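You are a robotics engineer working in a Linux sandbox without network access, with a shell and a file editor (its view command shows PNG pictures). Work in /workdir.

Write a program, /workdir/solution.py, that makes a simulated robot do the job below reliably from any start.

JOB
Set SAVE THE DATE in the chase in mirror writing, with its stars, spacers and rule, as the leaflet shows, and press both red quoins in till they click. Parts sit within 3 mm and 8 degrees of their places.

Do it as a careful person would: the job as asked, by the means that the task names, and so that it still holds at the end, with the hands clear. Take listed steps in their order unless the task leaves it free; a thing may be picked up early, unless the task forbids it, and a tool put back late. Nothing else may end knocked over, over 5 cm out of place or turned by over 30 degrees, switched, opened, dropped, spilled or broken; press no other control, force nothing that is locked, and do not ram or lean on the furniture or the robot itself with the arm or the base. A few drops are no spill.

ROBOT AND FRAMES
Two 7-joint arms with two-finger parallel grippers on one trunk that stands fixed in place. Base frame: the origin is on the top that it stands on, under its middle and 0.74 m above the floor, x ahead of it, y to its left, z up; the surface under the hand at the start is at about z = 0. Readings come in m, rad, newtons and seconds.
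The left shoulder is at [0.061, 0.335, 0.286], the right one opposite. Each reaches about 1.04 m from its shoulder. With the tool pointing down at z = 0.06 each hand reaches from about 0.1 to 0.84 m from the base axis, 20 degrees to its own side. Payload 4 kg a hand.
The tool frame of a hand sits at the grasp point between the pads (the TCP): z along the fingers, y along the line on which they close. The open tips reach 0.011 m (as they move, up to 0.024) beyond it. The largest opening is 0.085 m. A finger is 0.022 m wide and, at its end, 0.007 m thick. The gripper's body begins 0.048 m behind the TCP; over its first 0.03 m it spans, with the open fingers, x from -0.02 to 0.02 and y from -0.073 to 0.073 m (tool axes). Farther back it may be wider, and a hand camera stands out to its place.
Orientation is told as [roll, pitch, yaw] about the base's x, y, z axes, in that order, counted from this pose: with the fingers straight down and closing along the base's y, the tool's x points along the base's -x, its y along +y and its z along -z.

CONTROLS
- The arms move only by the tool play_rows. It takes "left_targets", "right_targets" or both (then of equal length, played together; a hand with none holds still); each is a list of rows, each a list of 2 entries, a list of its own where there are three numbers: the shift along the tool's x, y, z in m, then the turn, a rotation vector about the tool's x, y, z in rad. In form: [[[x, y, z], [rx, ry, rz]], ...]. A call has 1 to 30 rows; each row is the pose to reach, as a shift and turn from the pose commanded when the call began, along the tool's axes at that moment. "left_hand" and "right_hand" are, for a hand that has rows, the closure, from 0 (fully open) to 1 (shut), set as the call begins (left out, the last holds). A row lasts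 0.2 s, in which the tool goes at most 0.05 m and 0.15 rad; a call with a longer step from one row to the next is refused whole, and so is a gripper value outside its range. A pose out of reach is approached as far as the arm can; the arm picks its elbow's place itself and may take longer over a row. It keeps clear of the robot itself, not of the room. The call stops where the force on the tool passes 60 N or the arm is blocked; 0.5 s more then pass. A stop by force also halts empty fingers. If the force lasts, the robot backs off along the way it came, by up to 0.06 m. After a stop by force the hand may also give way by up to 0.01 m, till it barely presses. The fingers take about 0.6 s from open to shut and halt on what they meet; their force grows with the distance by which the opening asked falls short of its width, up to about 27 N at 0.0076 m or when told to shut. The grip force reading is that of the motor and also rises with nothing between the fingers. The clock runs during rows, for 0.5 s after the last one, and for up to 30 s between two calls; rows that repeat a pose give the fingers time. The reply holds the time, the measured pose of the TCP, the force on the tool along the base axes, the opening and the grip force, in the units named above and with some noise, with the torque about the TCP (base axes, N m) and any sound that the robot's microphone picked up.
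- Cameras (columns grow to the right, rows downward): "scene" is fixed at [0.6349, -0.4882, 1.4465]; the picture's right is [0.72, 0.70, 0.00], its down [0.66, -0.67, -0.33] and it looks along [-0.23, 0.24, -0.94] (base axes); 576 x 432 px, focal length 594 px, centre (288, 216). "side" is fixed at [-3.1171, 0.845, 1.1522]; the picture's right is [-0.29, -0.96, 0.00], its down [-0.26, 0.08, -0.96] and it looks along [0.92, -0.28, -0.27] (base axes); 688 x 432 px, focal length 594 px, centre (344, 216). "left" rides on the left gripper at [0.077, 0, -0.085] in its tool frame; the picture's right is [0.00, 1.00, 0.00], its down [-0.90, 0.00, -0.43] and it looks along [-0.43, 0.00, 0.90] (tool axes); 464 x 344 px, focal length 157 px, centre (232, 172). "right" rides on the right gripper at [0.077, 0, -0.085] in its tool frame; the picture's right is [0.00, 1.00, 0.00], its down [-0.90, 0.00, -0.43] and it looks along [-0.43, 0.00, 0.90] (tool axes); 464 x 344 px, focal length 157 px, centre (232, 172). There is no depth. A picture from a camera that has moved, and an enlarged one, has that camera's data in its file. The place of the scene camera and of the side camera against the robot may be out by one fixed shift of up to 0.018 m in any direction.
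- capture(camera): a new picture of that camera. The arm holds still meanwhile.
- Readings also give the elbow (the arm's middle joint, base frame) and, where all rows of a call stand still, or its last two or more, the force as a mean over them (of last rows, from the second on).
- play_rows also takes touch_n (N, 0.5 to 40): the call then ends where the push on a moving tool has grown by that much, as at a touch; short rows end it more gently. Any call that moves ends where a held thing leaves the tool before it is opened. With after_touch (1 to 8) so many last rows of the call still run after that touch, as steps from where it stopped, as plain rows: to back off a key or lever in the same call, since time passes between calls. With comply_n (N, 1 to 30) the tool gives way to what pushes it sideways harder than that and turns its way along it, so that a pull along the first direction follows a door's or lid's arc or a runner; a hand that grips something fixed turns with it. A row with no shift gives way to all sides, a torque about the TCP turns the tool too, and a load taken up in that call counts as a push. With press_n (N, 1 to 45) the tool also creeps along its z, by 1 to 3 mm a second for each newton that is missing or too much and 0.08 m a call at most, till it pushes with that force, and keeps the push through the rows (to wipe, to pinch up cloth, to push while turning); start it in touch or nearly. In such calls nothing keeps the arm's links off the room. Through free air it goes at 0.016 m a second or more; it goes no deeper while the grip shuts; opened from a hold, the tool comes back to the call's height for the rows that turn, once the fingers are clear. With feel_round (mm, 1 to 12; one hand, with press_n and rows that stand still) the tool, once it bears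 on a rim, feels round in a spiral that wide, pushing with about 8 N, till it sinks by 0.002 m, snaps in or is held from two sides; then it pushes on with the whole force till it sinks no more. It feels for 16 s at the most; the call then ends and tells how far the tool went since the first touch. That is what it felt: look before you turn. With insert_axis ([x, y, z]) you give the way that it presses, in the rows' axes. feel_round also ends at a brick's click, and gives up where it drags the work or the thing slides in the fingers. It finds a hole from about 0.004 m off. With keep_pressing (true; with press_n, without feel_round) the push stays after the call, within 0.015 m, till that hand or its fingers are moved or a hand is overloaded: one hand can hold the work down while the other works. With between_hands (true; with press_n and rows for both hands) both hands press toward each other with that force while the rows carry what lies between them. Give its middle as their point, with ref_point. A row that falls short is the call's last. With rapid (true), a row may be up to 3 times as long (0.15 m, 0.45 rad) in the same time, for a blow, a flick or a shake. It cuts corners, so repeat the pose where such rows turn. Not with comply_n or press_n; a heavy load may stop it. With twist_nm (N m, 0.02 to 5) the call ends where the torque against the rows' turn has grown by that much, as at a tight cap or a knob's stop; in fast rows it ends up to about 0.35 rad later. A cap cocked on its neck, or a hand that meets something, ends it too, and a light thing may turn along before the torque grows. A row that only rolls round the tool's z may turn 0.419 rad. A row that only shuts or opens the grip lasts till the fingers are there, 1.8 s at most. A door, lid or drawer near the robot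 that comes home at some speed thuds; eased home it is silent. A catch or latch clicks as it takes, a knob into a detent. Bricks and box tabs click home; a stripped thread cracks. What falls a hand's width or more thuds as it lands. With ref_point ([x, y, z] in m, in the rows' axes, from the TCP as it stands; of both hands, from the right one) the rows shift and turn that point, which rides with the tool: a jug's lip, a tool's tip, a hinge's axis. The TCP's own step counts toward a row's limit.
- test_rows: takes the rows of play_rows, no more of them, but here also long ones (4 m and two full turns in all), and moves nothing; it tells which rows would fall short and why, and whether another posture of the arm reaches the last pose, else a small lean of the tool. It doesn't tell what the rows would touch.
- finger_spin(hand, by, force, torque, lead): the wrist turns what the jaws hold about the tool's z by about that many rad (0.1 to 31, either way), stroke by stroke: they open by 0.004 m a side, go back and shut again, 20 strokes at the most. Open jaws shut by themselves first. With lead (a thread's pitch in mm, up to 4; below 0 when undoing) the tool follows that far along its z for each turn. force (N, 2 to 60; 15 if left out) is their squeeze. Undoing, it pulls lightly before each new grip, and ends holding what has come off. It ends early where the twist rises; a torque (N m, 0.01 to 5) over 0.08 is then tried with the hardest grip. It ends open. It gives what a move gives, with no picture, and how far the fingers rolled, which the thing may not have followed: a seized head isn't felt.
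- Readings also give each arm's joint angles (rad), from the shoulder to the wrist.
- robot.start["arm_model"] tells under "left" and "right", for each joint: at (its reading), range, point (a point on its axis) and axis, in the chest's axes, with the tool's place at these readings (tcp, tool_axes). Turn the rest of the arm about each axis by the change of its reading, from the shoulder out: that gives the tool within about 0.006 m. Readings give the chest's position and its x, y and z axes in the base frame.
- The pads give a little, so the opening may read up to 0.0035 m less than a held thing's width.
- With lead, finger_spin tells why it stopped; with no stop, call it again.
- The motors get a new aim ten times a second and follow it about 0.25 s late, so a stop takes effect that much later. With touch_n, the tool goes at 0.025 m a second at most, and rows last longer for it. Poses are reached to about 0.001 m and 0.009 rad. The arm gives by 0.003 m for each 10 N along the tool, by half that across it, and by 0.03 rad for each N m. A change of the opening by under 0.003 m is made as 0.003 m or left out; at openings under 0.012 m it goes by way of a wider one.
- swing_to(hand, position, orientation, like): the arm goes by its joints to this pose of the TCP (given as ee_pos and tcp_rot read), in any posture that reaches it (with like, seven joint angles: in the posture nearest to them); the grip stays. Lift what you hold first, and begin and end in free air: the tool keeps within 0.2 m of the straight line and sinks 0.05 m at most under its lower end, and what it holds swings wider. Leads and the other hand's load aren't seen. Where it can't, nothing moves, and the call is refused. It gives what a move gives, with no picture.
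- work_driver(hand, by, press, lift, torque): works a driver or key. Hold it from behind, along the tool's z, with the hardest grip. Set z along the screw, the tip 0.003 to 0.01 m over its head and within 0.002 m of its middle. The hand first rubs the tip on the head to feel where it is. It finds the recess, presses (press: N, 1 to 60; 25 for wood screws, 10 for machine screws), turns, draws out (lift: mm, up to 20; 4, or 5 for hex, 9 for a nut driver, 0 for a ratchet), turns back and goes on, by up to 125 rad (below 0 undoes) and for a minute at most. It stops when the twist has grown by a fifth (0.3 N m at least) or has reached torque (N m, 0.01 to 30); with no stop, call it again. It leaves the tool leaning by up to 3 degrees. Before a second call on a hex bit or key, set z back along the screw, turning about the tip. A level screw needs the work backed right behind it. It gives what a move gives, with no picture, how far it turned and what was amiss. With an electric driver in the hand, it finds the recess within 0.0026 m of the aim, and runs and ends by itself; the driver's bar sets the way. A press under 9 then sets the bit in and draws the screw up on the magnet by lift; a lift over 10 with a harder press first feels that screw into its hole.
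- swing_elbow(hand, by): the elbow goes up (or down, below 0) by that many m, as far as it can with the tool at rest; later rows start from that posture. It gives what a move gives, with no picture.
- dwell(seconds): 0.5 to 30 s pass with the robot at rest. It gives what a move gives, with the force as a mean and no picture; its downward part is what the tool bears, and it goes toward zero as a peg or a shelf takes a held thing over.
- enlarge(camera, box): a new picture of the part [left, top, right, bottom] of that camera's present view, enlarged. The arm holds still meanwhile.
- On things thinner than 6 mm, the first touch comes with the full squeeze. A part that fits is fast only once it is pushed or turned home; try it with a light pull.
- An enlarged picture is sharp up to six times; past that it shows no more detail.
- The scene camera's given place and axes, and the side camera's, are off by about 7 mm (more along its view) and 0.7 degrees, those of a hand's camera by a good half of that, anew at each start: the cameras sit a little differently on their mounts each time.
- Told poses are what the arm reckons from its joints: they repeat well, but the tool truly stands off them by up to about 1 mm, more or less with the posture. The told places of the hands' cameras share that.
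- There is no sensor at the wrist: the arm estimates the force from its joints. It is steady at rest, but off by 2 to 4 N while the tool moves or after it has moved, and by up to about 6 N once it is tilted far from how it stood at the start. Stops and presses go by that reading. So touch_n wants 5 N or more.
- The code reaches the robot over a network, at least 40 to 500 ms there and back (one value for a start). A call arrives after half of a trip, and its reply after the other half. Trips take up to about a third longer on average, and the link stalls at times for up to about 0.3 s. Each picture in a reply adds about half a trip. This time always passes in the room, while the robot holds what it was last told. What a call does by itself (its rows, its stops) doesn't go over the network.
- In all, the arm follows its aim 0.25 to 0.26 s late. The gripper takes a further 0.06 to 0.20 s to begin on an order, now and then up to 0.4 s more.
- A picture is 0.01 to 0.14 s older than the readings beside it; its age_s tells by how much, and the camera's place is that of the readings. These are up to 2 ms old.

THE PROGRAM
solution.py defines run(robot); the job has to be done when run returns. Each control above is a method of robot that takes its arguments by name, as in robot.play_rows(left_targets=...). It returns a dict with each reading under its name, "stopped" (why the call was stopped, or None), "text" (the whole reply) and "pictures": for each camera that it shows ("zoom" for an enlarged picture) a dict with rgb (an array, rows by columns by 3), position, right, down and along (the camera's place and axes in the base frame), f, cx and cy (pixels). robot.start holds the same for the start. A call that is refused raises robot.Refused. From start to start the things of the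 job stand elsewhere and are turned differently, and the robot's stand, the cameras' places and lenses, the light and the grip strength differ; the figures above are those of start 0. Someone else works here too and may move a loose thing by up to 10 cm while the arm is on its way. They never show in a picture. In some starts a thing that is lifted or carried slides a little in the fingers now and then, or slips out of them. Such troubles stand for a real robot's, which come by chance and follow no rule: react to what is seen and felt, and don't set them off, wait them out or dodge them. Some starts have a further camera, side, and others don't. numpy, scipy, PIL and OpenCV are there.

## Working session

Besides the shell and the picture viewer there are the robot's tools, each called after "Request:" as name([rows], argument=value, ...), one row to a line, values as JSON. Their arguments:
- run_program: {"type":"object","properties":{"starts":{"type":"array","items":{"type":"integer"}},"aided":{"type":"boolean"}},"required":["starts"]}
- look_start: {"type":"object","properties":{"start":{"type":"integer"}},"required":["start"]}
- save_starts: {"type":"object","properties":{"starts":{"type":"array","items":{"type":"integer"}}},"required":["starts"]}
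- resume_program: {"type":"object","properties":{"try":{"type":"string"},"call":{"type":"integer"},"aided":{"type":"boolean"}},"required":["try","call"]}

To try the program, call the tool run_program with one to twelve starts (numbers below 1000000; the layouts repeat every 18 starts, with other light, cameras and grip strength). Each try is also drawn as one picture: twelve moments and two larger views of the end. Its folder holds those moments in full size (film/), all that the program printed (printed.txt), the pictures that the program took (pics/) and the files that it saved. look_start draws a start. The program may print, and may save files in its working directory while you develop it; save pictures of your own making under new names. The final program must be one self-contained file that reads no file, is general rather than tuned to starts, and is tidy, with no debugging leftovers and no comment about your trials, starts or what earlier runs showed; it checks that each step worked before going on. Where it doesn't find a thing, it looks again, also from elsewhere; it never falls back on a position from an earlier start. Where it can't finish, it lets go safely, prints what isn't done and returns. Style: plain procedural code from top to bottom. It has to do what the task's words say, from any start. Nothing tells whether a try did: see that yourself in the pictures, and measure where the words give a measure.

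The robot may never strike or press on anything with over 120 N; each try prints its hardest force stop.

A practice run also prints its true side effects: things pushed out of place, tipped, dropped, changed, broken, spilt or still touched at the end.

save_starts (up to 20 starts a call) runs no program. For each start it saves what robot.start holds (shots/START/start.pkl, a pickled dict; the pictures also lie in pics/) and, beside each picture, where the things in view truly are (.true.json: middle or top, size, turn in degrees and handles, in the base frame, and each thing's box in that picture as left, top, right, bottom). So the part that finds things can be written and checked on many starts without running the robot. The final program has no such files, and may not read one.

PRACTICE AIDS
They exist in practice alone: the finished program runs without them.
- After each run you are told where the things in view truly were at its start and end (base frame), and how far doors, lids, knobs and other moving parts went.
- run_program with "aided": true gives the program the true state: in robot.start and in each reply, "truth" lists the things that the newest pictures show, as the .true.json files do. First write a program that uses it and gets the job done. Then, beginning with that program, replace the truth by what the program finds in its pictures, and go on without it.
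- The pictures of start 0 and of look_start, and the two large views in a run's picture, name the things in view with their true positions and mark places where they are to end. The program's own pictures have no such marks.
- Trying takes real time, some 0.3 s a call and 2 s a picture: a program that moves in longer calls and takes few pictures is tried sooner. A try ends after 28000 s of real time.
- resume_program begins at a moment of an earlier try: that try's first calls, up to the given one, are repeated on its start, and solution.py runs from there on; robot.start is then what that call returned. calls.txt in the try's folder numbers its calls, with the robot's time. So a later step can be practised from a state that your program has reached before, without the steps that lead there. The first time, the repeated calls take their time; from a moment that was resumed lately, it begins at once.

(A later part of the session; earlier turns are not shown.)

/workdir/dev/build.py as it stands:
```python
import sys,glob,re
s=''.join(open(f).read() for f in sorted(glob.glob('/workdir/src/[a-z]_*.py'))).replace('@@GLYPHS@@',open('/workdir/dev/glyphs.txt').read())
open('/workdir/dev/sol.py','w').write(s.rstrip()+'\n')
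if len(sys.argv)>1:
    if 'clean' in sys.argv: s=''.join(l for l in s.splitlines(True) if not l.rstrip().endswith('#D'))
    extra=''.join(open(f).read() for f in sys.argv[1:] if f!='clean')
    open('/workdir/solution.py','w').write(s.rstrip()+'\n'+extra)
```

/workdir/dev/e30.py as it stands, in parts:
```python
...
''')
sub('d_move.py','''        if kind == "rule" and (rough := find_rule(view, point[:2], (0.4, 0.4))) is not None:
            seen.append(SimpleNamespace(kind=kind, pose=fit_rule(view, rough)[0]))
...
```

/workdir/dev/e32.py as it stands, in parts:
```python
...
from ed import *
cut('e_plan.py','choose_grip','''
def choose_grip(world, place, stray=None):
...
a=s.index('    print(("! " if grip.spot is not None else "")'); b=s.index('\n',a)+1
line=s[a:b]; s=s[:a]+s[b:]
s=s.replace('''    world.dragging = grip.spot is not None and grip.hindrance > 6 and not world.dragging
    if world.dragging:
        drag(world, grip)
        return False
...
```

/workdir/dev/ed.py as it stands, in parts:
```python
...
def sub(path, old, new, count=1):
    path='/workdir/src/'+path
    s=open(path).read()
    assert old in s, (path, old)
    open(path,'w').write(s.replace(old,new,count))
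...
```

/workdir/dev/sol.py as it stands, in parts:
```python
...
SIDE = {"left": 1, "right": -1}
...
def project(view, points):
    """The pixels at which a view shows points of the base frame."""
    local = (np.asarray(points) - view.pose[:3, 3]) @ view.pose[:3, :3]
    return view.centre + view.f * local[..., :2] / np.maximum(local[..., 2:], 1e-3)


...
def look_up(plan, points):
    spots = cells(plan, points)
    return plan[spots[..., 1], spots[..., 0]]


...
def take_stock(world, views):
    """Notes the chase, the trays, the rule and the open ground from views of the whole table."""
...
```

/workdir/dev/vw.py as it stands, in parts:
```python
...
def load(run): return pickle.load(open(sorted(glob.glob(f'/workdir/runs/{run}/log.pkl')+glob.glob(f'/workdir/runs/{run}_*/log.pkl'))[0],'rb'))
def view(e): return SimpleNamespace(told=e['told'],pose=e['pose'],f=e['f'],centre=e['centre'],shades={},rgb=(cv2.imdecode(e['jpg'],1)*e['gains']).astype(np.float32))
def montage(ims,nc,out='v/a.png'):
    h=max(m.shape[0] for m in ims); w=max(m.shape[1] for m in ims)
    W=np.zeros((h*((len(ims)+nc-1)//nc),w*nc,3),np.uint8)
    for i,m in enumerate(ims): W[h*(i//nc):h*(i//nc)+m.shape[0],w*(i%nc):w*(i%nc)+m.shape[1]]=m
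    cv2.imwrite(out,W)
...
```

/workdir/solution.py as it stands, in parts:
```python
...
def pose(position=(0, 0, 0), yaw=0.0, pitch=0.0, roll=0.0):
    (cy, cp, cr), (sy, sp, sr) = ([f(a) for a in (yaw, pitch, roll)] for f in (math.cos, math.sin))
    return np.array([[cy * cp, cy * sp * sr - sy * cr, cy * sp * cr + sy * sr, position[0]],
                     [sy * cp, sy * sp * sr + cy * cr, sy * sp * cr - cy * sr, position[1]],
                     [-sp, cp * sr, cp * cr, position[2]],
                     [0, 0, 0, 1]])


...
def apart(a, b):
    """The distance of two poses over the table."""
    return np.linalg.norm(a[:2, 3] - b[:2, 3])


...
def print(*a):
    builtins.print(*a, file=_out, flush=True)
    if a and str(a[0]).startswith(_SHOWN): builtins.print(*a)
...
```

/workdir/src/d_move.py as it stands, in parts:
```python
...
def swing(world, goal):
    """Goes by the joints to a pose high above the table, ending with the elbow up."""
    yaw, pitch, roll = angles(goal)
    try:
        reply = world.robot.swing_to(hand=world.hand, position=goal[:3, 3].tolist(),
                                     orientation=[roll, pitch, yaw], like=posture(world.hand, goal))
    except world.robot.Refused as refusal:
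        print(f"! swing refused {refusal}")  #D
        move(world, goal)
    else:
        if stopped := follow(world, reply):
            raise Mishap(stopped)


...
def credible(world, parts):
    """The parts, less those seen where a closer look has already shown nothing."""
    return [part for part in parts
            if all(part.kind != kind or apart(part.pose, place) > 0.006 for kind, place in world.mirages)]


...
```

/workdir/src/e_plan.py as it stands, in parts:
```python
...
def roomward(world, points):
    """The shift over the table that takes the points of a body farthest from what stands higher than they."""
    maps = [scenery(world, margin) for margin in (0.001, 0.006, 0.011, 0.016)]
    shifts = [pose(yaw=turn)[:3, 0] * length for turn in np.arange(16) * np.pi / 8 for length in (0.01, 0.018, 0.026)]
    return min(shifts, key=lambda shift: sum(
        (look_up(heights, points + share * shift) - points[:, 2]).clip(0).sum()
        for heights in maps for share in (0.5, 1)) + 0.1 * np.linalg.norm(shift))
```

View /workdir/v/a.png

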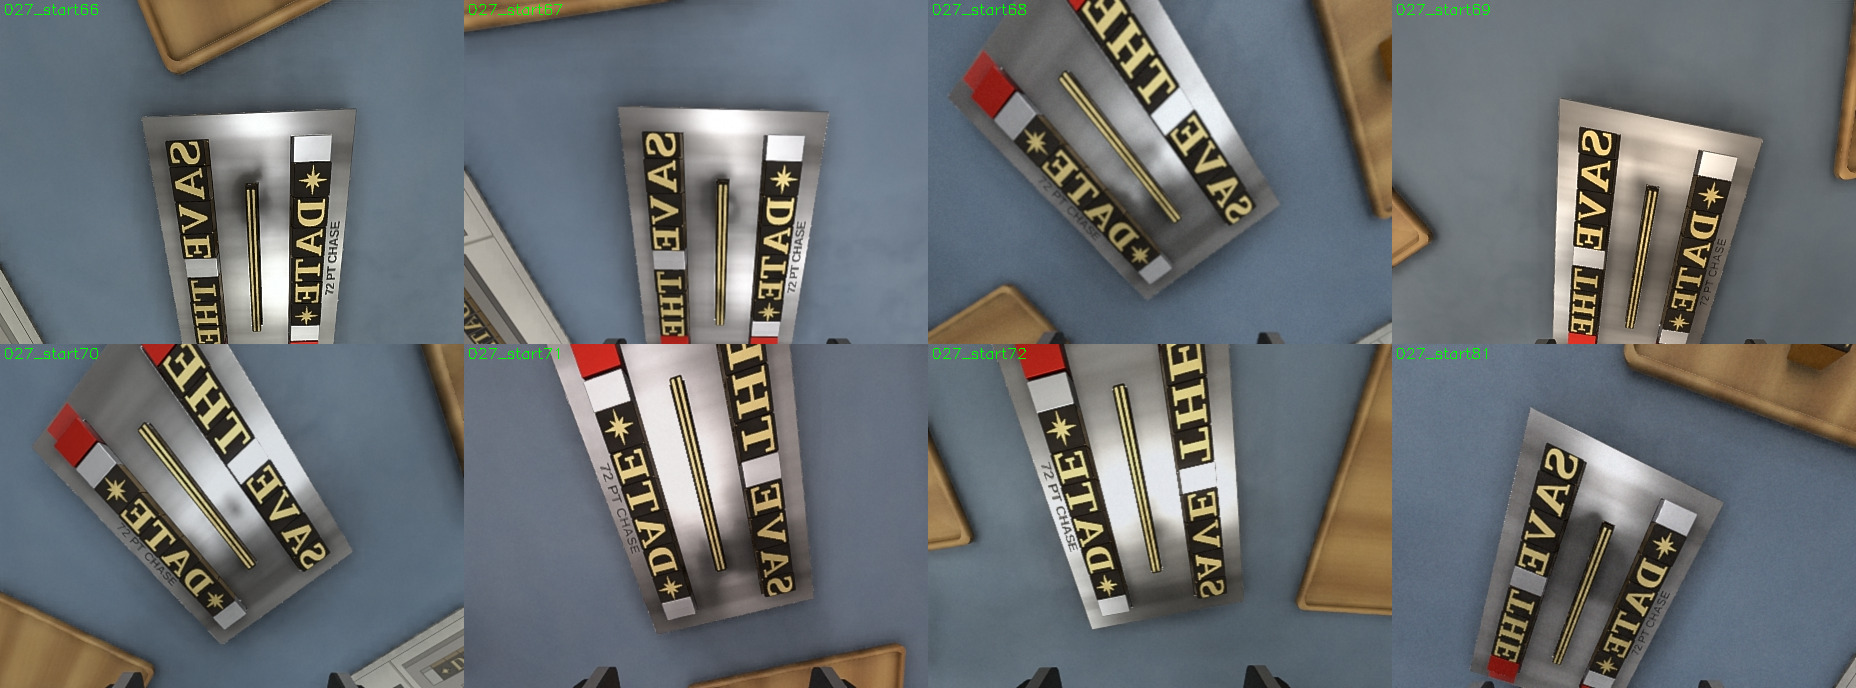

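View /workdir/runs/027_start81/film.png

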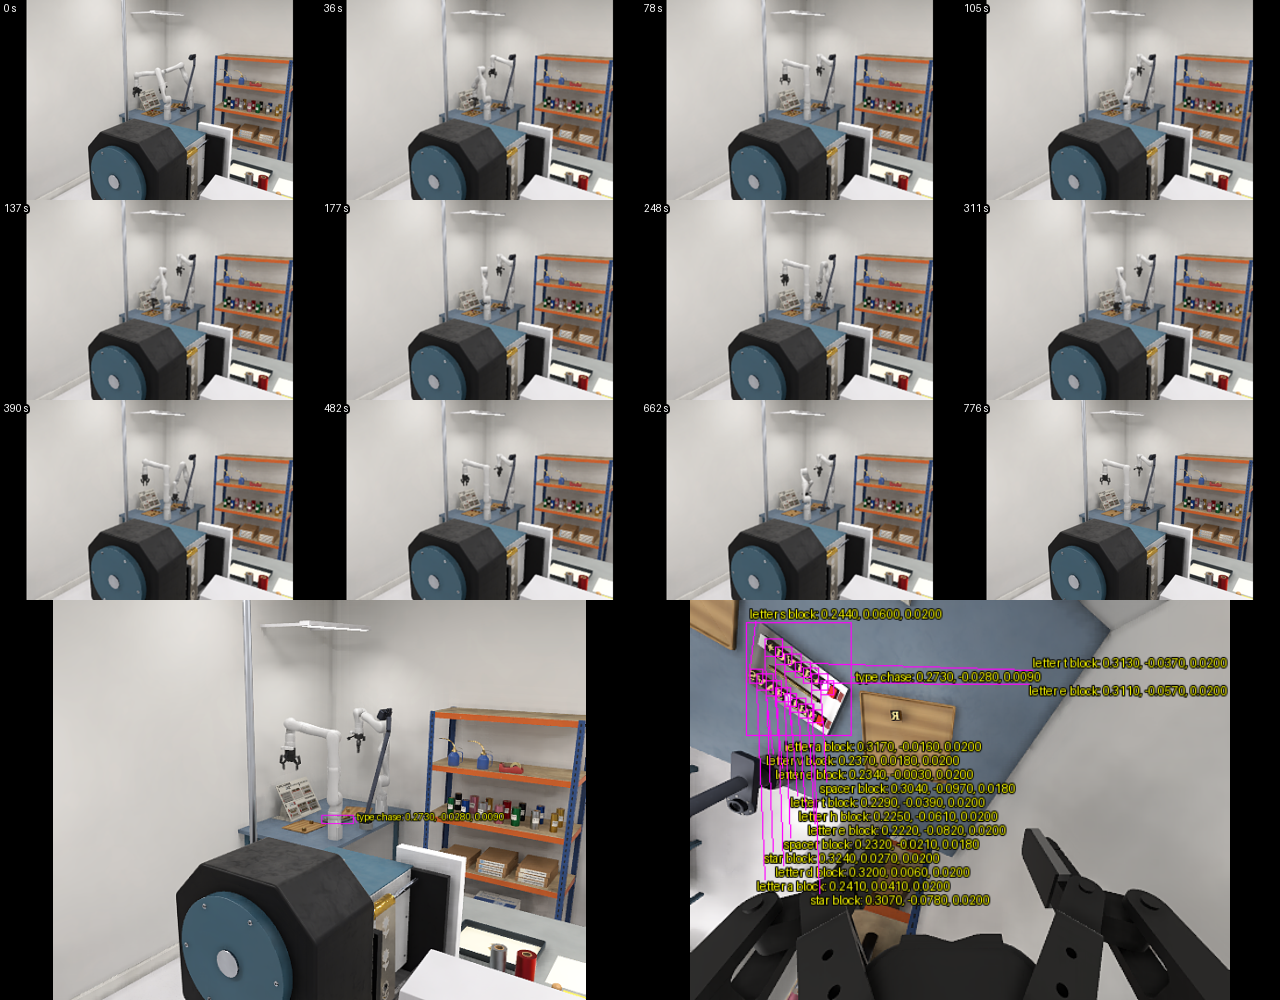

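```bash
cd /workdir && grep "^loose" runs/027_start81/log.txt; python3 dev/build.py clean && wc solution.py && python3 -m pyflakes solution.py 2>&1 | head; awk 'length>116{print FILENAME": "FNR": "length}' solution.py | head -20; grep -n "print\|#" solution.py | cut -c1-170; python3 - <<'E'
import ast,re
src=open('/workdir/solution.py').read()
t=ast.parse(src)
# unused top-level names and unused locals
names=[n.name for n in t.body if isinstance(n,(ast.FunctionDef,ast.ClassDef))]
for n in t.body:
    if isinstance(n,ast.Assign):
        names+=[x.id for tg in n.targets for x in ast.walk(tg) if isinstance(x,ast.Name)]
    if isinstance(n,(ast.Import,ast.ImportFrom)): names+=[a.asname or a.name for a in n.names]
loads=[x.id for x in ast.walk(t) if isinstance(x,ast.Name) and isinstance(x.ctx,ast.Load)]
print('unused top',[n for n in names if n not in loads])
for f in t.body:
    if isinstance(f,ast.FunctionDef):
        st={x.id for x in ast.walk(f) if isinstance(x,ast.Name) and isinstance(x.ctx,ast.Store)}|{h.name for h in ast.walk(f) if isinstance(h,ast.ExceptHandler) and h.name}|{a.arg for a in ast.walk(f) if isinstance(a,ast.arg)}
        ld={x.id for x in ast.walk(f) if isinstance(x,ast.Name) and isinstance(x.ctx,ast.Load)}
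        if st-ld-{'_'}: print(f.name,st-ld-{'_'})
E
sed -n 40,62p solution.py | cut -c1-130
```

```text
loose spacer(0.539,0.111,-178) quoin(0.447,0.160,-91) E(0.316,0.163,-98) A(0.319,0.279,-84) A(0.385,0.277,-96) N(0.382,0.162,-89) V(0.449,0.218,-94) O(0.320,0.337,-86) spacer(0.383,0.219,-91) E(0.451,0.276,-90) spacer(0.317,0.221,-98) star(0.386,0.335,-89) spacer(0.185,-0.264,-61) quoin(0.226,-0.372,-69) E(0.349,-0.325,-70) S(0.267,-0.295,-69) T(0.247,-0.427,-63) R(0.329,-0.271,-60) T(0.287,-0.349,-75) D(0.308,-0.217,-78) H(0.308,-0.403,-68) star(0.246,-0.241,-60) rule(0.467,0.039,-123)
 1945 12384 94956 solution.py
python3.13: No module named pyflakes
solution.py: 1549: 118
24:# The forme as the leaflet shows it: each row from its closed end to its red mark.
28:# The parts: along the row, across it, and the heights of the body and of the raised face.
40:# Outlines of the raised faces as seen from above, in tenths of a millimetre.
74:# The chase, the trays and the table.
80:RED_MARK = (-0.0973, 0.0113, 0.0239)  # x, length, width
81:CHANNELS = ((0.042, 0.1796, 0.027), (-0.042, 0.1796, 0.027), (0.0, 0.122, 0.010))  # y, length, width
86:# The robot.
89:COLUMNS = ((0.06, 0.33, 0.07), (0.06, -0.33, 0.07), (-0.03, 0.0, 0.04))  # arm bases and mast: x, y, radius
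93:TIP = 0.0243  # how far the nearly shut fingertips reach beyond the TCP
94:PAD = 0.011  # half the width of a finger
97:BITE = 0.008  # how far below the top of a part the fingertips take hold
98:FINGER_SLACK = 0.005  # the gap between a part and each opened finger
100:SWING_HEIGHT = 0.14  # the lowest at which the arm may go by its joints
112:# ---------------------------------------------------------------------------------- geometry
187:# ---------------------------------------------------------------------------------- pictures
256:# ------------------------------------------------------------------------------ edge fitting
347:# ---------------------------------------------------------------------------- finding things
349:# Plans are fine pictures of a few blocks from straight above; maps are coarse ones of the whole table.
565:# ------------------------------------------------------------------- parts that lie any way up
568:LIKELY, CERTAIN = 0.6, 0.73  # scores of a pose
588:        # A blunt edge shows only in outline, when just one of its faces is in view.
720:            # The bodies are nearly cubes, so the best ones are tried with each face as the top.
741:# ------------------------------------------------------------------------------------- reach
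824:# ------------------------------------------------------------------------------------ moving
1020:# ----------------------------------------------------------------------------------- looking
1049:            # A part that looks the same both ways up is taken to stand as it did, or as the letters by it.
1284:# ---------------------------------------------------------------------------------- planning
1286:# A grip tells which hand takes a part of which kind at which pose, the grasp (the tool's pose in the
1287:# part's frame), the part's size across the fingers, their opening before they shut, and a cost. It has
1288:# a spot if the part is first to be stood there instead of going to its place, and then also a hindrance:
1289:# the share of the cost that comes from lack of room and from earlier failures.
1555:# ---------------------------------------------------------------------------------- handling
1827:# ----------------------------------------------------------------------------------- the job
1863:    world.trail = []  # where a part that may have gone astray was last
1864:    world.tried = []  # the hands and poses that have been used
1865:    world.spots = []  # the spots on which the part has been stood
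1866:    world.mirages = []  # the kinds and poses that a closer look has not borne out
1867:    world.entries = 0  # how often the part has been brought to its place
1868:    world.drags = 0  # how often it has been dragged since the last grip
1912:        hand=None,  # the hand at work, while the other one is parked
1914:        held=None,  # the grip on the part in the fingers, with the part's pose in the tool's frame
1915:        centres={hand: [] for hand in SIDE},  # where each camera has seen letters between the jaws
1917:        loose=[],  # the parts that stand upright off the chase
1918:        done=[],  # the places that are filled
1942:        print(f"Not done, or not checked: {reason}")
1945:        print(f"Not done: the {place.kind} at {np.round(place.pose[:2, 3], 3)} in the chase")
unused top ['run']
swing {'refusal'}
# Outlines of the raised faces as seen from above, in tenths of a millimetre.
GLYPHS = {
    "S": "-52,90 -53,47 -51,44 -40,45 -35,68 -32,71 -21,77 -7,80 8,80 21,76 31,66 33,53 30,44 21,35 "
         "-33,14 -46,6 -54,-2 -64,-20 -66,-37 -64,-54 -58,-69 -44,-85 -30,-91 -5,-96 27,-95 65,-87 "
         "66,-45 64,-35 52,-36 46,-64 43,-69 31,-76 17,-80 -1,-81 -16,-78 -27,-71 -32,-64 -34,-54 "
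         "-33,-41 -24,-29 -10,-22 38,-3 55,12 60,22 64,39 63,56 57,72 50,80 39,88 12,95 -24,94",
    "A": "20,94 -21,93 -84,-76 -87,-79 -100,-83 -99,-94 -17,-94 -18,-82 -37,-78 -20,-32 49,-32 66,-78 "
         "43,-83 43,-93 87,-94 100,-93 100,-83 86,-78 / 14,63 21,47 44,-14 43,-16 -14,-15",
    "V": "-98,95 -99,87 -98,84 -84,82 -80,79 -11,-95 9,-95 83,79 98,84 99,95 18,94 19,84 34,82 37,79 "
         "-14,-38 -17,-35 -62,79 -61,82 -45,84 -44,94",
    "E": "-73,93 -73,46 -60,46 -55,76 16,78 17,76 17,16 15,10 -30,10 -35,30 -47,31 -48,29 -47,-27 "
         "-35,-26 -30,-6 14,-6 17,-7 17,-75 14,-77 -34,-77 -63,-75 -72,-41 -84,-40 -82,-92 84,-93 "
         "84,-82 61,-77 61,78 64,80 84,82 85,93",
    "T": "-90,93 -91,41 -79,40 -77,41 -73,75 -44,77 -23,77 -22,76 -22,-79 -50,-82 -52,-85 -51,-94 "
         "50,-94 52,-93 50,-83 22,-78 22,76 33,78 72,75 74,72 77,41 88,40 90,44 90,92",
    "H": "-106,92 -105,82 -84,79 -82,76 -82,-78 -105,-83 -106,-93 -14,-94 -15,-82 -34,-80 -37,-78 "
         "-38,-11 -36,-6 37,-7 37,-78 15,-83 13,-86 14,-94 105,-93 105,-83 84,-80 82,-73 82,78 105,82 "
         "105,92 14,92 15,82 37,77 36,10 -33,10 -37,12 -38,76 -34,79 -15,82 -14,92",
    "D": "-73,67 -82,54 -90,32 -93,9 -93,-11 -91,-30 -85,-49 -70,-72 -49,-85 -19,-93 93,-93 92,-83 "
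         "72,-80 69,-77 69,77 92,82 93,84 93,92 -17,92 -36,88 -53,82 / 24,77 25,76 25,-76 9,-78 "
         "-12,-77 -24,-72 -33,-64 -42,-46 -46,-12 -46,10 -43,33 -35,53 -20,69 -7,75",
    "star": "0,97 -10,27 -12,26 -44,44 -26,13 -27,10 -97,0 -27,-10 -26,-13 -44,-44 -11,-26 0,-97 10,-27 "
            "12,-26 44,-44 27,-13 27,-10 96,0 26,11 44,44 12,26 10,28",
```

```bash
cd /workdir && python3 dev/build.py >/dev/null; cat > dev/t30.py <<'E'
import sys; sys.path.insert(0,'dev')
from vw import load,view,montage
from sol import *
L=load('027_start81')
w=SimpleNamespace(cameras={h:SimpleNamespace(mount=np.eye(4)) for h in SIDE},chase=None,loose=[],mirages=[],parking={})
take_stock(w,[(e['h'],view(e)) for e in L if e['tag']=='survey'])
print('room',look_up(w.room,(0.539,0.111)),[look_up(f,(0.539,0.111)) for f in w.floors.values()])
ims=[]
for e in L:
    if e['tag']=='calibrate' and e['h']=='left':
        v=view(e); m=np.ascontiguousarray(v.rgb[...,::-1].clip(0,255).astype(np.uint8))
        p=project(v,np.array([0.539,0.111,0.02])); cv2.circle(m,tuple(int(x) for x in p),14,(0,255,0),1); ims.append(m)
montage(ims,3)
E
python3 dev/t30.py
```

```text
room 0.004 [np.float64(0.004), np.float64(-0.061000000000000006)]
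```

View /workdir/v/a.png

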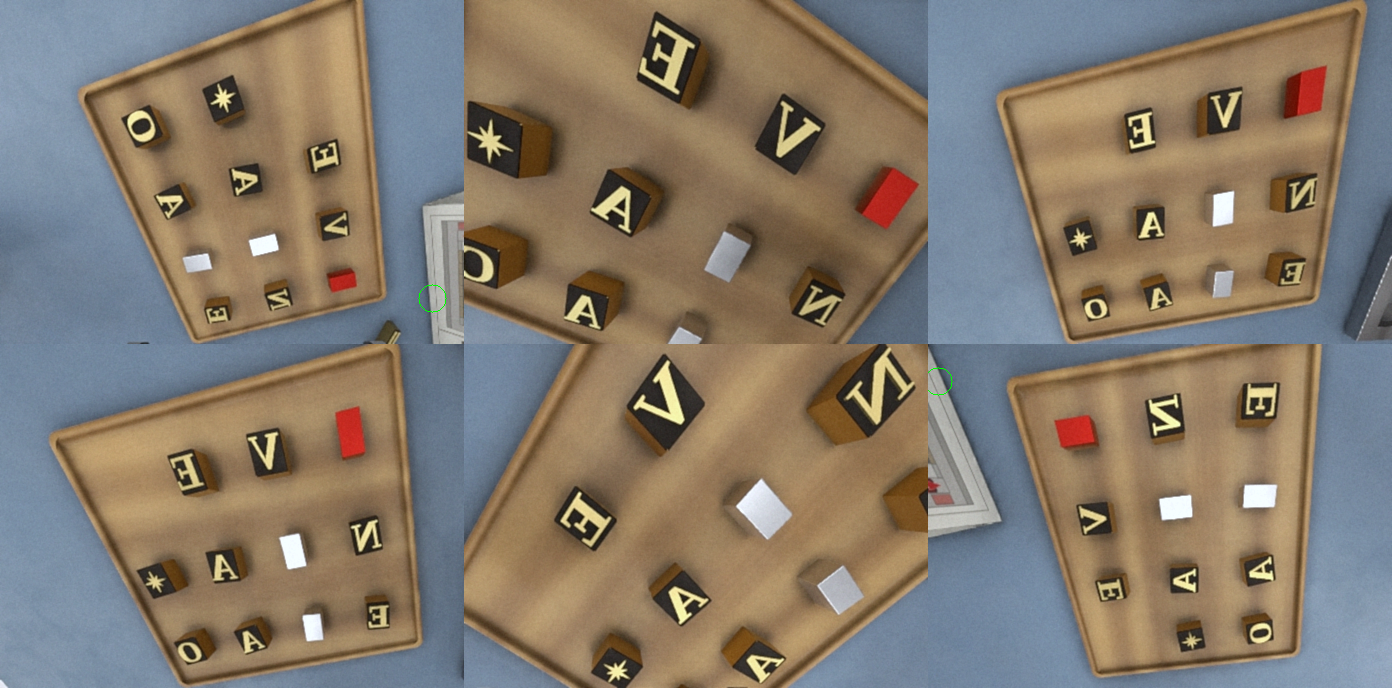

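```bash
cd /workdir && cat > dev/t31.py <<'E'
import sys,glob,re; sys.path.insert(0,'dev')
from vw import load,view,montage
from sol import *
for d in sorted(glob.glob('runs/02[567]_*')):
    L=load(d.split('/')[-1])
    w=SimpleNamespace(cameras={h:SimpleNamespace(mount=np.eye(4)) for h in SIDE},chase=None,loose=[],mirages=[],parking={})
    take_stock(w,[(e['h'],view(e)) for e in L if e['tag']=='survey'])
    line=[l for l in open(d+'/log.txt') if l.startswith('loose')][0]
    ps=[(float(look_up(w.room,(float(x),float(y)))),k) for k,x,y in re.findall(r'(\w+)\((\S+?),(\S+?),',line)]
    print(d,len(ps),[(round(a,3),k) for a,k in sorted(ps)[:2]],'rule',[round(a,3) for a,k in ps if k=='rule'])
E
python3 dev/t31.py
```

```text
runs/025_start50 22 [(0.155, 'V'), (0.155, 'E')] rule [0.177]
runs/025_start51 22 [(0.128, 'D'), (0.14, 'R')] rule [0.14]
runs/025_start52 22 [(0.068, 'rule'), (0.118, 'quoin')] rule [0.068]
runs/025_start53 22 [(0.048, 'rule'), (0.108, 'D')] rule [0.048]
runs/025_start54 22 [(0.069, 'rule'), (0.071, 'A')] rule [0.069]
runs/025_start55 22 [(0.056, 'rule'), (0.08, 'D')] rule [0.056]
runs/025_start56 22 [(0.076, 'rule'), (0.085, 'E')] rule [0.076]
runs/025_start57 22 [(0.088, 'D'), (0.106, 'R')] rule [0.258]
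runs/026_start58 22 [(0.052, 'rule'), (0.113, 'V')] rule [0.052]
runs/026_start59 22 [(0.072, 'rule'), (0.087, 'quoin')] rule [0.072]
runs/026_start60 22 [(0.056, 'rule'), (0.064, 'D')] rule [0.056]
runs/026_start61 22 [(0.124, 'rule'), (0.148, 'T')] rule [0.124]
runs/026_start62 22 [(0.077, 'rule'), (0.088, 'quoin')] rule [0.077]
runs/026_start63 21 [(0.072, 'rule'), (0.089, 'V')] rule [0.072]
runs/026_start64 22 [(0.076, 'rule'), (0.118, 'spacer')] rule [0.076]
runs/026_start65 22 [(0.113, 'E'), (0.116, 'quoin')] rule [0.253]
runs/027_start66 22 [(0.052, 'rule'), (0.116, 'A')] rule [0.052]
runs/027_start67 22 [(0.044, 'rule'), (0.089, 'D')] rule [0.044]
runs/027_start68 22 [(0.149, 'V'), (0.156, 'E')] rule [0.172]
runs/027_start69 22 [(0.112, 'D'), (0.12, 'rule')] rule [0.12]
runs/027_start70 22 [(0.076, 'rule'), (0.122, 'spacer')] rule [0.076]
runs/027_start71 22 [(0.04, 'rule'), (0.108, 'D')] rule [0.04]
runs/027_start72 22 [(0.059, 'rule'), (0.071, 'A')] rule [0.059]
runs/027_start81 23 [(0.004, 'spacer'), (0.08, 'rule')] rule [0.08]
```

```bash
cd /workdir && python3 - <<'E'
import sys; sys.path.insert(0,'dev')
from ed import sub
sub('d_move.py','''    """The parts, less those seen where a closer look has already shown nothing."""
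    return [part for part in parts
            if all(part.kind != kind or apart(part.pose, place) > 0.006 for kind, place in world.mirages)]''',
'''    """The parts, less those seen off the open ground or where a closer look has already shown nothing."""
    return [part for part in parts if look_up(world.room, part.pose[:3, 3]) > 0.015
            and all(part.kind != kind or apart(part.pose, place) > 0.006 for kind, place in world.mirages)]''')
sub('d_move.py','''    except world.robot.Refused as refusal:
        print(f"! swing refused {refusal}")  #D''','''    except world.robot.Refused:
        print("! swing refused")  #D''')
sub('e_plan.py','''    shifts = [pose(yaw=turn)[:3, 0] * length for turn in np.arange(16) * np.pi / 8 for length in (0.01, 0.018, 0.026)]''',
'''    shifts = [pose(yaw=turn)[:3, 0] * length
              for turn in np.arange(16) * np.pi / 8 for length in (0.01, 0.018, 0.026)]''')
E
python3 dev/build.py clean && python3 -c "import ast;ast.parse(open('solution.py').read())" && awk 'length>116{print FILENAME": "FNR": "length}' solution.py; grep -c "#D" solution.py; grep -n "open(\|pickle\|truth" solution.py; md5sum solution.py
```

```text
0
81510744b39b1f332db2726bf4bc1003  solution.py
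```

Request:
run_program(starts=[73,74,75,76,77,78,79,80])

```text
start 73: the program ran to its end; ended at 659 s after 384 calls; force stops 0; side effects: none; picture: runs/028_start73/film.png
truly, at the start (base frame, m): type chase middle [0.327, -0.04, 0.009], turned -169.0 degrees; letter s block middle [0.404, -0.248, 0.017], turned -90.0 degrees; letter a block middle [0.26, 0.252, 0.017], turned -68.0 degrees; letter v block middle [0.402, 0.229, 0.017], turned -78.0 degrees; letter e block middle [0.387, 0.285, 0.017], turned -74.0 degrees; spacer block middle [0.337, -0.191, 0.015], turned -80.0 degrees; letter t block middle [0.404, -0.306, 0.017], turned -95.0 degrees; letter h block middle [0.405, -0.364, 0.017], turned -89.0 degrees; letter e block middle [0.47, -0.305, 0.017], turned -90.0 degrees; spacer block middle [0.338, 0.213, 0.015], turned -76.0 degrees; star block middle [0.309, 0.325, 0.017], turned -70.0 degrees; letter d block middle [0.469, -0.189, 0.017], turned -98.0 degrees; letter a block middle [0.323, 0.269, 0.017], turned -81.0 degrees; letter t block middle [0.339, -0.365, 0.017], turned -83.0 degrees; letter e block middle [0.289, 0.14, 0.017], turned -82.0 degrees; star block middle [0.403, -0.19, 0.017], turned -81.0 degrees
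truly, at the end (base frame, m): type chase middle [0.327, -0.04, 0.009], turned -169.0 degrees; letter s block middle [0.254, -0.096, 0.02], turned -169.0 degrees; letter a block middle [0.301, -0.001, 0.02], turned -169.0 degrees; letter v block middle [0.295, -0.088, 0.02], turned -169.0 degrees; letter e block middle [0.317, -0.085, 0.02], turned -169.0 degrees; spacer block middle [0.239, -0.013, 0.018], turned -169.0 degrees; letter t block middle [0.352, -0.077, 0.02], turned -169.0 degrees; letter h block middle [0.374, -0.073, 0.02], turned -169.0 degrees; letter e block middle [0.395, -0.069, 0.02], turned -170.0 degrees; spacer block middle [0.382, 0.013, 0.018], turned 11.0 degrees; star block middle [0.363, 0.009, 0.02], turned -169.0 degrees; letter d block middle [0.279, -0.005, 0.02], turned -169.0 degrees; letter a block middle [0.273, -0.092, 0.02], turned -169.0 degrees; letter t block middle [0.322, 0.003, 0.02], turned -169.0 degrees; letter e block middle [0.342, 0.006, 0.02], turned -169.0 degrees; star block middle [0.258, -0.009, 0.02], turned -169.0 degrees

start 74: the program ran to its end; ended at 665 s after 353 calls; force stops 0; side effects: none; picture: runs/028_start74/film.png
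truly, at the start (base frame, m): type chase middle [0.274, 0.022, 0.009], turned -173.0 degrees; letter s block middle [0.316, -0.221, 0.017], turned -72.0 degrees; letter a block middle [0.239, 0.39, 0.017], turned -107.0 degrees; letter v block middle [0.335, 0.282, 0.017], turned -117.0 degrees; letter e block middle [0.359, 0.335, 0.017], turned -114.0 degrees; spacer block middle [0.234, -0.188, 0.015], turned -62.0 degrees; letter t block middle [0.334, -0.276, 0.017], turned -77.0 degrees; letter h block middle [0.353, -0.331, 0.017], turned -71.0 degrees; letter e block middle [0.397, -0.255, 0.017], turned -72.0 degrees; spacer block middle [0.275, 0.309, 0.015], turned -116.0 degrees; star block middle [0.323, 0.415, 0.017], turned -110.0 degrees; letter d block middle [0.36, -0.145, 0.017], turned -80.0 degrees; letter a block middle [0.299, 0.362, 0.017], turned -120.0 degrees; letter t block middle [0.29, -0.352, 0.017], turned -65.0 degrees; letter e block middle [0.19, 0.284, 0.017], turned -121.0 degrees; star block middle [0.297, -0.166, 0.017], turned -63.0 degrees
truly, at the end (base frame, m): type chase middle [0.274, 0.022, 0.009], turned -173.0 degrees; letter s block middle [0.198, -0.03, 0.02], turned -173.0 degrees; letter a block middle [0.25, 0.062, 0.02], turned -173.0 degrees; letter v block middle [0.24, -0.024, 0.02], turned -173.0 degrees; letter e block middle [0.261, -0.022, 0.02], turned -173.0 degrees; spacer block middle [0.279, -0.02, 0.018], turned 7.0 degrees; letter t block middle [0.297, -0.017, 0.02], turned -173.0 degrees; letter h block middle [0.319, -0.014, 0.02], turned -173.0 degrees; letter e block middle [0.341, -0.012, 0.02], turned -173.0 degrees; spacer block middle [0.187, 0.053, 0.018], turned 7.0 degrees;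 star block middle [0.313, 0.069, 0.02], turned -173.0 degrees; letter d block middle [0.228, 0.059, 0.02], turned -173.0 degrees; letter a block middle [0.217, -0.027, 0.02], turned -173.0 degrees; letter t block middle [0.271, 0.065, 0.02], turned -173.0 degrees; letter e block middle [0.292, 0.067, 0.02], turned -173.0 degrees; star block middle [0.206, 0.056, 0.02], turned -173.0 degrees

start 75: the program ran to its end; ended at 631 s after 355 calls; force stops 0; side effects: none; picture: runs/028_start75/film.png
truly, at the start (base frame, m): type chase middle [0.303, 0.065, 0.009], turned -90.0 degrees; letter s block middle [0.349, -0.208, 0.017], turned -89.0 degrees; letter a block middle [0.207, 0.383, 0.017], turned -66.0 degrees; letter v block middle [0.35, 0.364, 0.017], turned -76.0 degrees; letter e block middle [0.334, 0.42, 0.017], turned -73.0 degrees; spacer block middle [0.281, -0.152, 0.015], turned -79.0 degrees; letter t block middle [0.35, -0.266, 0.017], turned -95.0 degrees; letter h block middle [0.352, -0.324, 0.017], turned -88.0 degrees; letter e block middle [0.416, -0.264, 0.017], turned -89.0 degrees; spacer block middle [0.287, 0.345, 0.015], turned -75.0 degrees; star block middle [0.254, 0.457, 0.017], turned -69.0 degrees; letter d block middle [0.413, -0.148, 0.017], turned -97.0 degrees; letter a block middle [0.271, 0.401, 0.017], turned -79.0 degrees; letter t block middle [0.286, -0.325, 0.017], turned -82.0 degrees; letter e block middle [0.24, 0.271, 0.017], turned -80.0 degrees; star block middle [0.347, -0.15, 0.017], turned -80.0 degrees
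truly, at the end (base frame, m): type chase middle [0.303, 0.065, 0.009], turned -90.0 degrees; letter s block middle [0.345, -0.017, 0.02], turned -90.0 degrees; letter a block middle [0.261, 0.047, 0.02], turned -90.0 degrees; letter v block middle [0.345, 0.025, 0.02], turned -90.0 degrees; letter e block middle [0.345, 0.047, 0.02], turned -90.0 degrees; spacer block middle [0.345, 0.065, 0.018], turned -90.0 degrees; letter t block middle [0.345, 0.083, 0.02], turned -90.0 degrees; letter h block middle [0.345, 0.105, 0.02], turned -90.0 degrees; letter e block middle [0.345, 0.127, 0.02], turned -90.0 degrees; spacer block middle [0.261, -0.017, 0.018], turned -90.0 degrees; star block middle [0.261, 0.11, 0.02], turned -90.0 degrees; letter d block middle [0.261, 0.025, 0.02], turned -90.0 degrees; letter a block middle [0.345, 0.002, 0.02], turned -90.0 degrees; letter t block middle [0.261, 0.068, 0.02], turned -90.0 degrees; letter e block middle [0.261, 0.089, 0.02], turned -90.0 degrees; star block middle [0.261, 0.003, 0.02], turned -90.0 degrees

start 76: the program ran to its end; ended at 581 s after 355 calls; force stops 0; side effects: none; picture: runs/028_start76/film.png
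truly, at the start (base frame, m): type chase middle [0.311, -0.033, 0.009], turned -55.0 degrees; letter s block middle [0.301, -0.291, 0.017], turned -81.0 degrees; letter a block middle [0.313, 0.316, 0.017], turned -95.0 degrees; letter v block middle [0.429, 0.23, 0.017], turned -105.0 degrees; letter e block middle [0.441, 0.287, 0.017], turned -102.0 degrees; spacer block middle [0.226, -0.244, 0.015], turned -72.0 degrees; letter t block middle [0.31, -0.348, 0.017], turned -87.0 degrees; letter h block middle [0.319, -0.405, 0.017], turned -80.0 degrees; letter e block middle [0.375, -0.337, 0.017], turned -82.0 degrees; spacer block middle [0.364, 0.244, 0.015], turned -104.0 degrees; star block middle [0.39, 0.358, 0.017], turned -98.0 degrees; letter d block middle [0.356, -0.223, 0.017], turned -89.0 degrees; letter a block middle [0.377, 0.301, 0.017], turned -108.0 degrees; letter t block middle [0.254, -0.416, 0.017], turned -74.0 degrees; letter e block middle [0.287, 0.202, 0.017], turned -109.0 degrees; star block middle [0.291, -0.234, 0.017], turned -72.0 degrees
truly, at the end (base frame, m): type chase middle [0.311, -0.033, 0.009], turned -55.0 degrees; letter s block middle [0.393, -0.075, 0.02], turned -55.0 degrees; letter a block middle [0.287, -0.073, 0.02], turned -55.0 degrees; letter v block middle [0.368, -0.041, 0.02], turned -55.0 degrees; letter e block middle [0.263, -0.038, 0.02], turned -55.0 degrees; spacer block middle [0.24, -0.005, 0.018], turned -54.0 degrees; letter t block middle [0.335, 0.006, 0.02], turned -55.0 degrees; letter h block middle [0.322, 0.024, 0.02], turned -55.0 degrees; letter e block middle [0.309, 0.042, 0.02], turned -55.0 degrees; spacer block middle [0.345, -0.009, 0.018], turned -55.0 degrees; star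 block middle [0.312, -0.108, 0.02], turned -55.0 degrees; letter d block middle [0.3, -0.09, 0.02], turned -55.0 degrees; letter a block middle [0.381, -0.06, 0.02], turned -55.0 degrees; letter t block middle [0.274, -0.055, 0.02], turned -55.0 degrees; letter e block middle [0.355, -0.024, 0.02], turned -55.0 degrees; star block middle [0.251, -0.021, 0.02], turned -54.0 degrees

start 77: the program ran to its end; ended at 566 s after 356 calls; force stops 0; side effects: none; picture: runs/028_start77/film.png
truly, at the start (base frame, m): type chase middle [0.269, 0.174, 0.009], turned -169.0 degrees; letter s block middle [0.243, -0.087, 0.017], turned -101.0 degrees; letter a block middle [0.31, 0.466, 0.017], turned -78.0 degrees; letter v block middle [0.446, 0.418, 0.017], turned -88.0 degrees; letter e block middle [0.442, 0.476, 0.017], turned -85.0 degrees; spacer block middle [0.188, -0.018, 0.015], turned -91.0 degrees; letter t block middle [0.233, -0.144, 0.017], turned -106.0 degrees; letter h block middle [0.222, -0.201, 0.017], turned -100.0 degrees; letter e block middle [0.297, -0.156, 0.017], turned -101.0 degrees; spacer block middle [0.381, 0.413, 0.015], turned -87.0 degrees; star block middle [0.372, 0.529, 0.017], turned -81.0 degrees; letter d block middle [0.318, -0.042, 0.017], turned -109.0 degrees; letter a block middle [0.376, 0.471, 0.017], turned -91.0 degrees; letter t block middle [0.157, -0.189, 0.017], turned -94.0 degrees; letter e block middle [0.319, 0.35, 0.017], turned -92.0 degrees; star block middle [0.253, -0.03, 0.017], turned -92.0 degrees
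truly, at the end (base frame, m): type chase middle [0.269, 0.174, 0.009], turned -169.0 degrees; letter s block middle [0.197, 0.118, 0.02], turned -169.0 degrees; letter a block middle [0.243, 0.212, 0.02], turned -169.0 degrees; letter v block middle [0.239, 0.126, 0.02], turned -169.0 degrees; letter e block middle [0.285, 0.22, 0.02], turned -169.0 degrees; spacer block middle [0.181, 0.2, 0.018], turned -169.0 degrees; letter t block middle [0.295, 0.136, 0.02], turned -169.0 degrees; letter h block middle [0.317, 0.141, 0.02], turned -169.0 degrees; letter e block middle [0.339, 0.145, 0.02], turned -169.0 degrees; spacer block middle [0.277, 0.133, 0.018], turned -169.0 degrees; star block middle [0.305, 0.224, 0.02], turned -169.0 degrees; letter d block middle [0.222, 0.208, 0.02], turned -169.0 degrees; letter a block middle [0.216, 0.121, 0.02], turned -169.0 degrees; letter t block middle [0.265, 0.216, 0.02], turned -169.0 degrees; letter e block middle [0.26, 0.13, 0.02], turned -169.0 degrees; star block middle [0.2, 0.204, 0.02], turned -169.0 degrees

start 78: the program ran to its end; ended at 615 s after 364 calls; force stops 0; side effects: none; picture: runs/028_start78/film.png
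truly, at the start (base frame, m): type chase middle [0.352, 0.082, 0.009], turned -89.0 degrees; letter s block middle [0.406, -0.171, 0.017], turned -98.0 degrees; letter a block middle [0.277, 0.389, 0.017], turned -72.0 degrees; letter v block middle [0.417, 0.356, 0.017], turned -82.0 degrees; letter e block middle [0.407, 0.413, 0.017], turned -78.0 degrees; spacer block middle [0.348, -0.105, 0.015], turned -89.0 degrees; letter t block middle [0.398, -0.229, 0.017], turned -104.0 degrees; letter h block middle [0.39, -0.286, 0.017], turned -97.0 degrees; letter e block middle [0.463, -0.238, 0.017], turned -99.0 degrees; spacer block middle [0.353, 0.344, 0.015], turned -80.0 degrees; star block middle [0.331, 0.458, 0.017], turned -74.0 degrees; letter d block middle [0.479, -0.123, 0.017], turned -106.0 degrees; letter a block middle [0.342, 0.401, 0.017], turned -85.0 degrees; letter t block middle [0.324, -0.277, 0.017], turned -91.0 degrees; letter e block middle [0.298, 0.275, 0.017], turned -86.0 degrees; star block middle [0.413, -0.114, 0.017], turned -90.0 degrees
truly, at the end (base frame, m): type chase middle [0.352, 0.082, 0.009], turned -89.0 degrees; letter s block middle [0.395, 0.001, 0.02], turned -89.0 degrees; letter a block middle [0.31, 0.063, 0.02], turned -89.0 degrees; letter v block middle [0.395, 0.043, 0.02], turned -89.0 degrees; letter e block middle [0.394, 0.065, 0.02], turned -89.0 degrees; spacer block middle [0.312, 0.0, 0.018], turned -89.0 degrees; letter t block middle [0.311, 0.085, 0.02], turned -89.0 degrees; letter h block middle [0.394, 0.123, 0.02], turned -90.0 degrees; letter e block middle [0.393, 0.145, 0.02], turned -90.0 degrees; spacer block middle [0.394, 0.083, 0.018], turned -89.0 degrees; star block middle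 [0.31, 0.126, 0.02], turned -89.0 degrees; letter d block middle [0.311, 0.041, 0.02], turned -89.0 degrees; letter a block middle [0.395, 0.02, 0.02], turned -89.0 degrees; letter t block middle [0.394, 0.101, 0.02], turned -89.0 degrees; letter e block middle [0.31, 0.105, 0.02], turned -89.0 degrees; star block middle [0.311, 0.019, 0.02], turned -89.0 degrees

start 79: the program ran to its end; ended at 544 s after 338 calls; force stops 0; side effects: none; picture: runs/028_start79/film.png
truly, at the start (base frame, m): type chase middle [0.234, 0.015, 0.009], turned -105.0 degrees; letter s block middle [0.315, -0.252, 0.017], turned -93.0 degrees; letter a block middle [0.267, 0.316, 0.017], turned -81.0 degrees; letter v block middle [0.401, 0.262, 0.017], turned -91.0 degrees; letter e block middle [0.399, 0.32, 0.017], turned -87.0 degrees; spacer block middle [0.252, -0.191, 0.015], turned -84.0 degrees; letter t block middle [0.312, -0.31, 0.017], turned -99.0 degrees; letter h block middle [0.31, -0.368, 0.017], turned -92.0 degrees; letter e block middle [0.378, -0.313, 0.017], turned -94.0 degrees; spacer block middle [0.335, 0.26, 0.015], turned -89.0 degrees; star block middle [0.332, 0.376, 0.017], turned -83.0 degrees; letter d block middle [0.384, -0.198, 0.017], turned -101.0 degrees; letter a block middle [0.333, 0.318, 0.017], turned -94.0 degrees; letter t block middle [0.244, -0.365, 0.017], turned -86.0 degrees; letter e block middle [0.271, 0.2, 0.017], turned -95.0 degrees; star block middle [0.318, -0.194, 0.017], turned -85.0 degrees
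truly, at the end (base frame, m): type chase middle [0.234, 0.015, 0.009], turned -105.0 degrees; letter s block middle [0.253, -0.075, 0.02], turned -105.0 degrees; letter a block middle [0.188, 0.008, 0.02], turned -105.0 degrees; letter v block middle [0.263, -0.035, 0.02], turned -105.0 degrees; letter e block middle [0.269, -0.014, 0.02], turned -105.0 degrees; spacer block middle [0.172, -0.053, 0.018], turned -105.0 degrees; letter t block middle [0.28, 0.021, 0.02], turned -105.0 degrees; letter h block middle [0.285, 0.042, 0.02], turned -105.0 degrees; letter e block middle [0.291, 0.063, 0.02], turned -105.0 degrees; spacer block middle [0.274, 0.003, 0.018], turned -105.0 degrees; star block middle [0.206, 0.069, 0.02], turned -106.0 degrees; letter d block middle [0.182, -0.013, 0.02], turned -105.0 degrees; letter a block middle [0.258, -0.057, 0.02], turned -105.0 degrees; letter t block middle [0.194, 0.029, 0.02], turned -105.0 degrees; letter e block middle [0.2, 0.048, 0.02], turned -106.0 degrees; star block middle [0.177, -0.034, 0.02], turned -105.0 degrees

start 80: the program ran to its end; ended at 711 s after 411 calls; force stops 0; side effects: none; picture: runs/028_start80/film.png
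truly, at the start (base frame, m): type chase middle [0.284, 0.002, 0.009], turned -82.0 degrees; letter s block middle [0.254, -0.248, 0.017], turned -83.0 degrees; letter a block middle [0.215, 0.342, 0.017], turned -93.0 degrees; letter v block middle [0.334, 0.261, 0.017], turned -103.0 degrees; letter e block middle [0.345, 0.318, 0.017], turned -99.0 degrees; spacer block middle [0.181, -0.199, 0.015], turned -73.0 degrees; letter t block middle [0.261, -0.305, 0.017], turned -88.0 degrees; letter h block middle [0.269, -0.363, 0.017], turned -82.0 degrees; letter e block middle [0.327, -0.297, 0.017], turned -83.0 degrees; spacer block middle [0.27, 0.273, 0.015], turned -101.0 degrees; star block middle [0.29, 0.387, 0.017], turned -96.0 degrees; letter d block middle [0.311, -0.182, 0.017], turned -91.0 degrees; letter a block middle [0.28, 0.33, 0.017], turned -106.0 degrees; letter t block middle [0.204, -0.372, 0.017], turned -76.0 degrees; letter e block middle [0.194, 0.228, 0.017], turned -107.0 degrees; star block middle [0.246, -0.19, 0.017], turned -74.0 degrees
truly, at the end (base frame, m): type chase middle [0.284, 0.002, 0.009], turned -82.0 degrees; letter s block middle [0.337, -0.073, 0.02], turned -82.0 degrees; letter a block middle [0.245, -0.022, 0.02], turned -82.0 degrees; letter v block middle [0.331, -0.031, 0.02], turned -82.0 degrees; letter e block middle [0.328, -0.01, 0.02], turned -82.0 degrees; spacer block middle [0.325, 0.008, 0.018], turned -82.0 degrees; letter t block middle [0.323, 0.026, 0.02], turned -82.0 degrees; letter h block middle [0.319, 0.048, 0.02], turned -82.0 degrees; letter e block middle [0.316, 0.07, 0.02], turned -82.0 degrees; spacer block middle [0.254, -0.085, 0.018], turned -82.0 degrees; star block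 middle [0.236, 0.04, 0.02], turned -82.0 degrees; letter d block middle [0.248, -0.044, 0.02], turned -82.0 degrees; letter a block middle [0.334, -0.054, 0.02], turned -82.0 degrees; letter t block middle [0.241, -0.001, 0.02], turned -82.0 degrees; letter e block middle [0.239, 0.019, 0.02], turned -82.0 degrees; star block middle [0.252, -0.066, 0.02], turned -82.0 degrees
```

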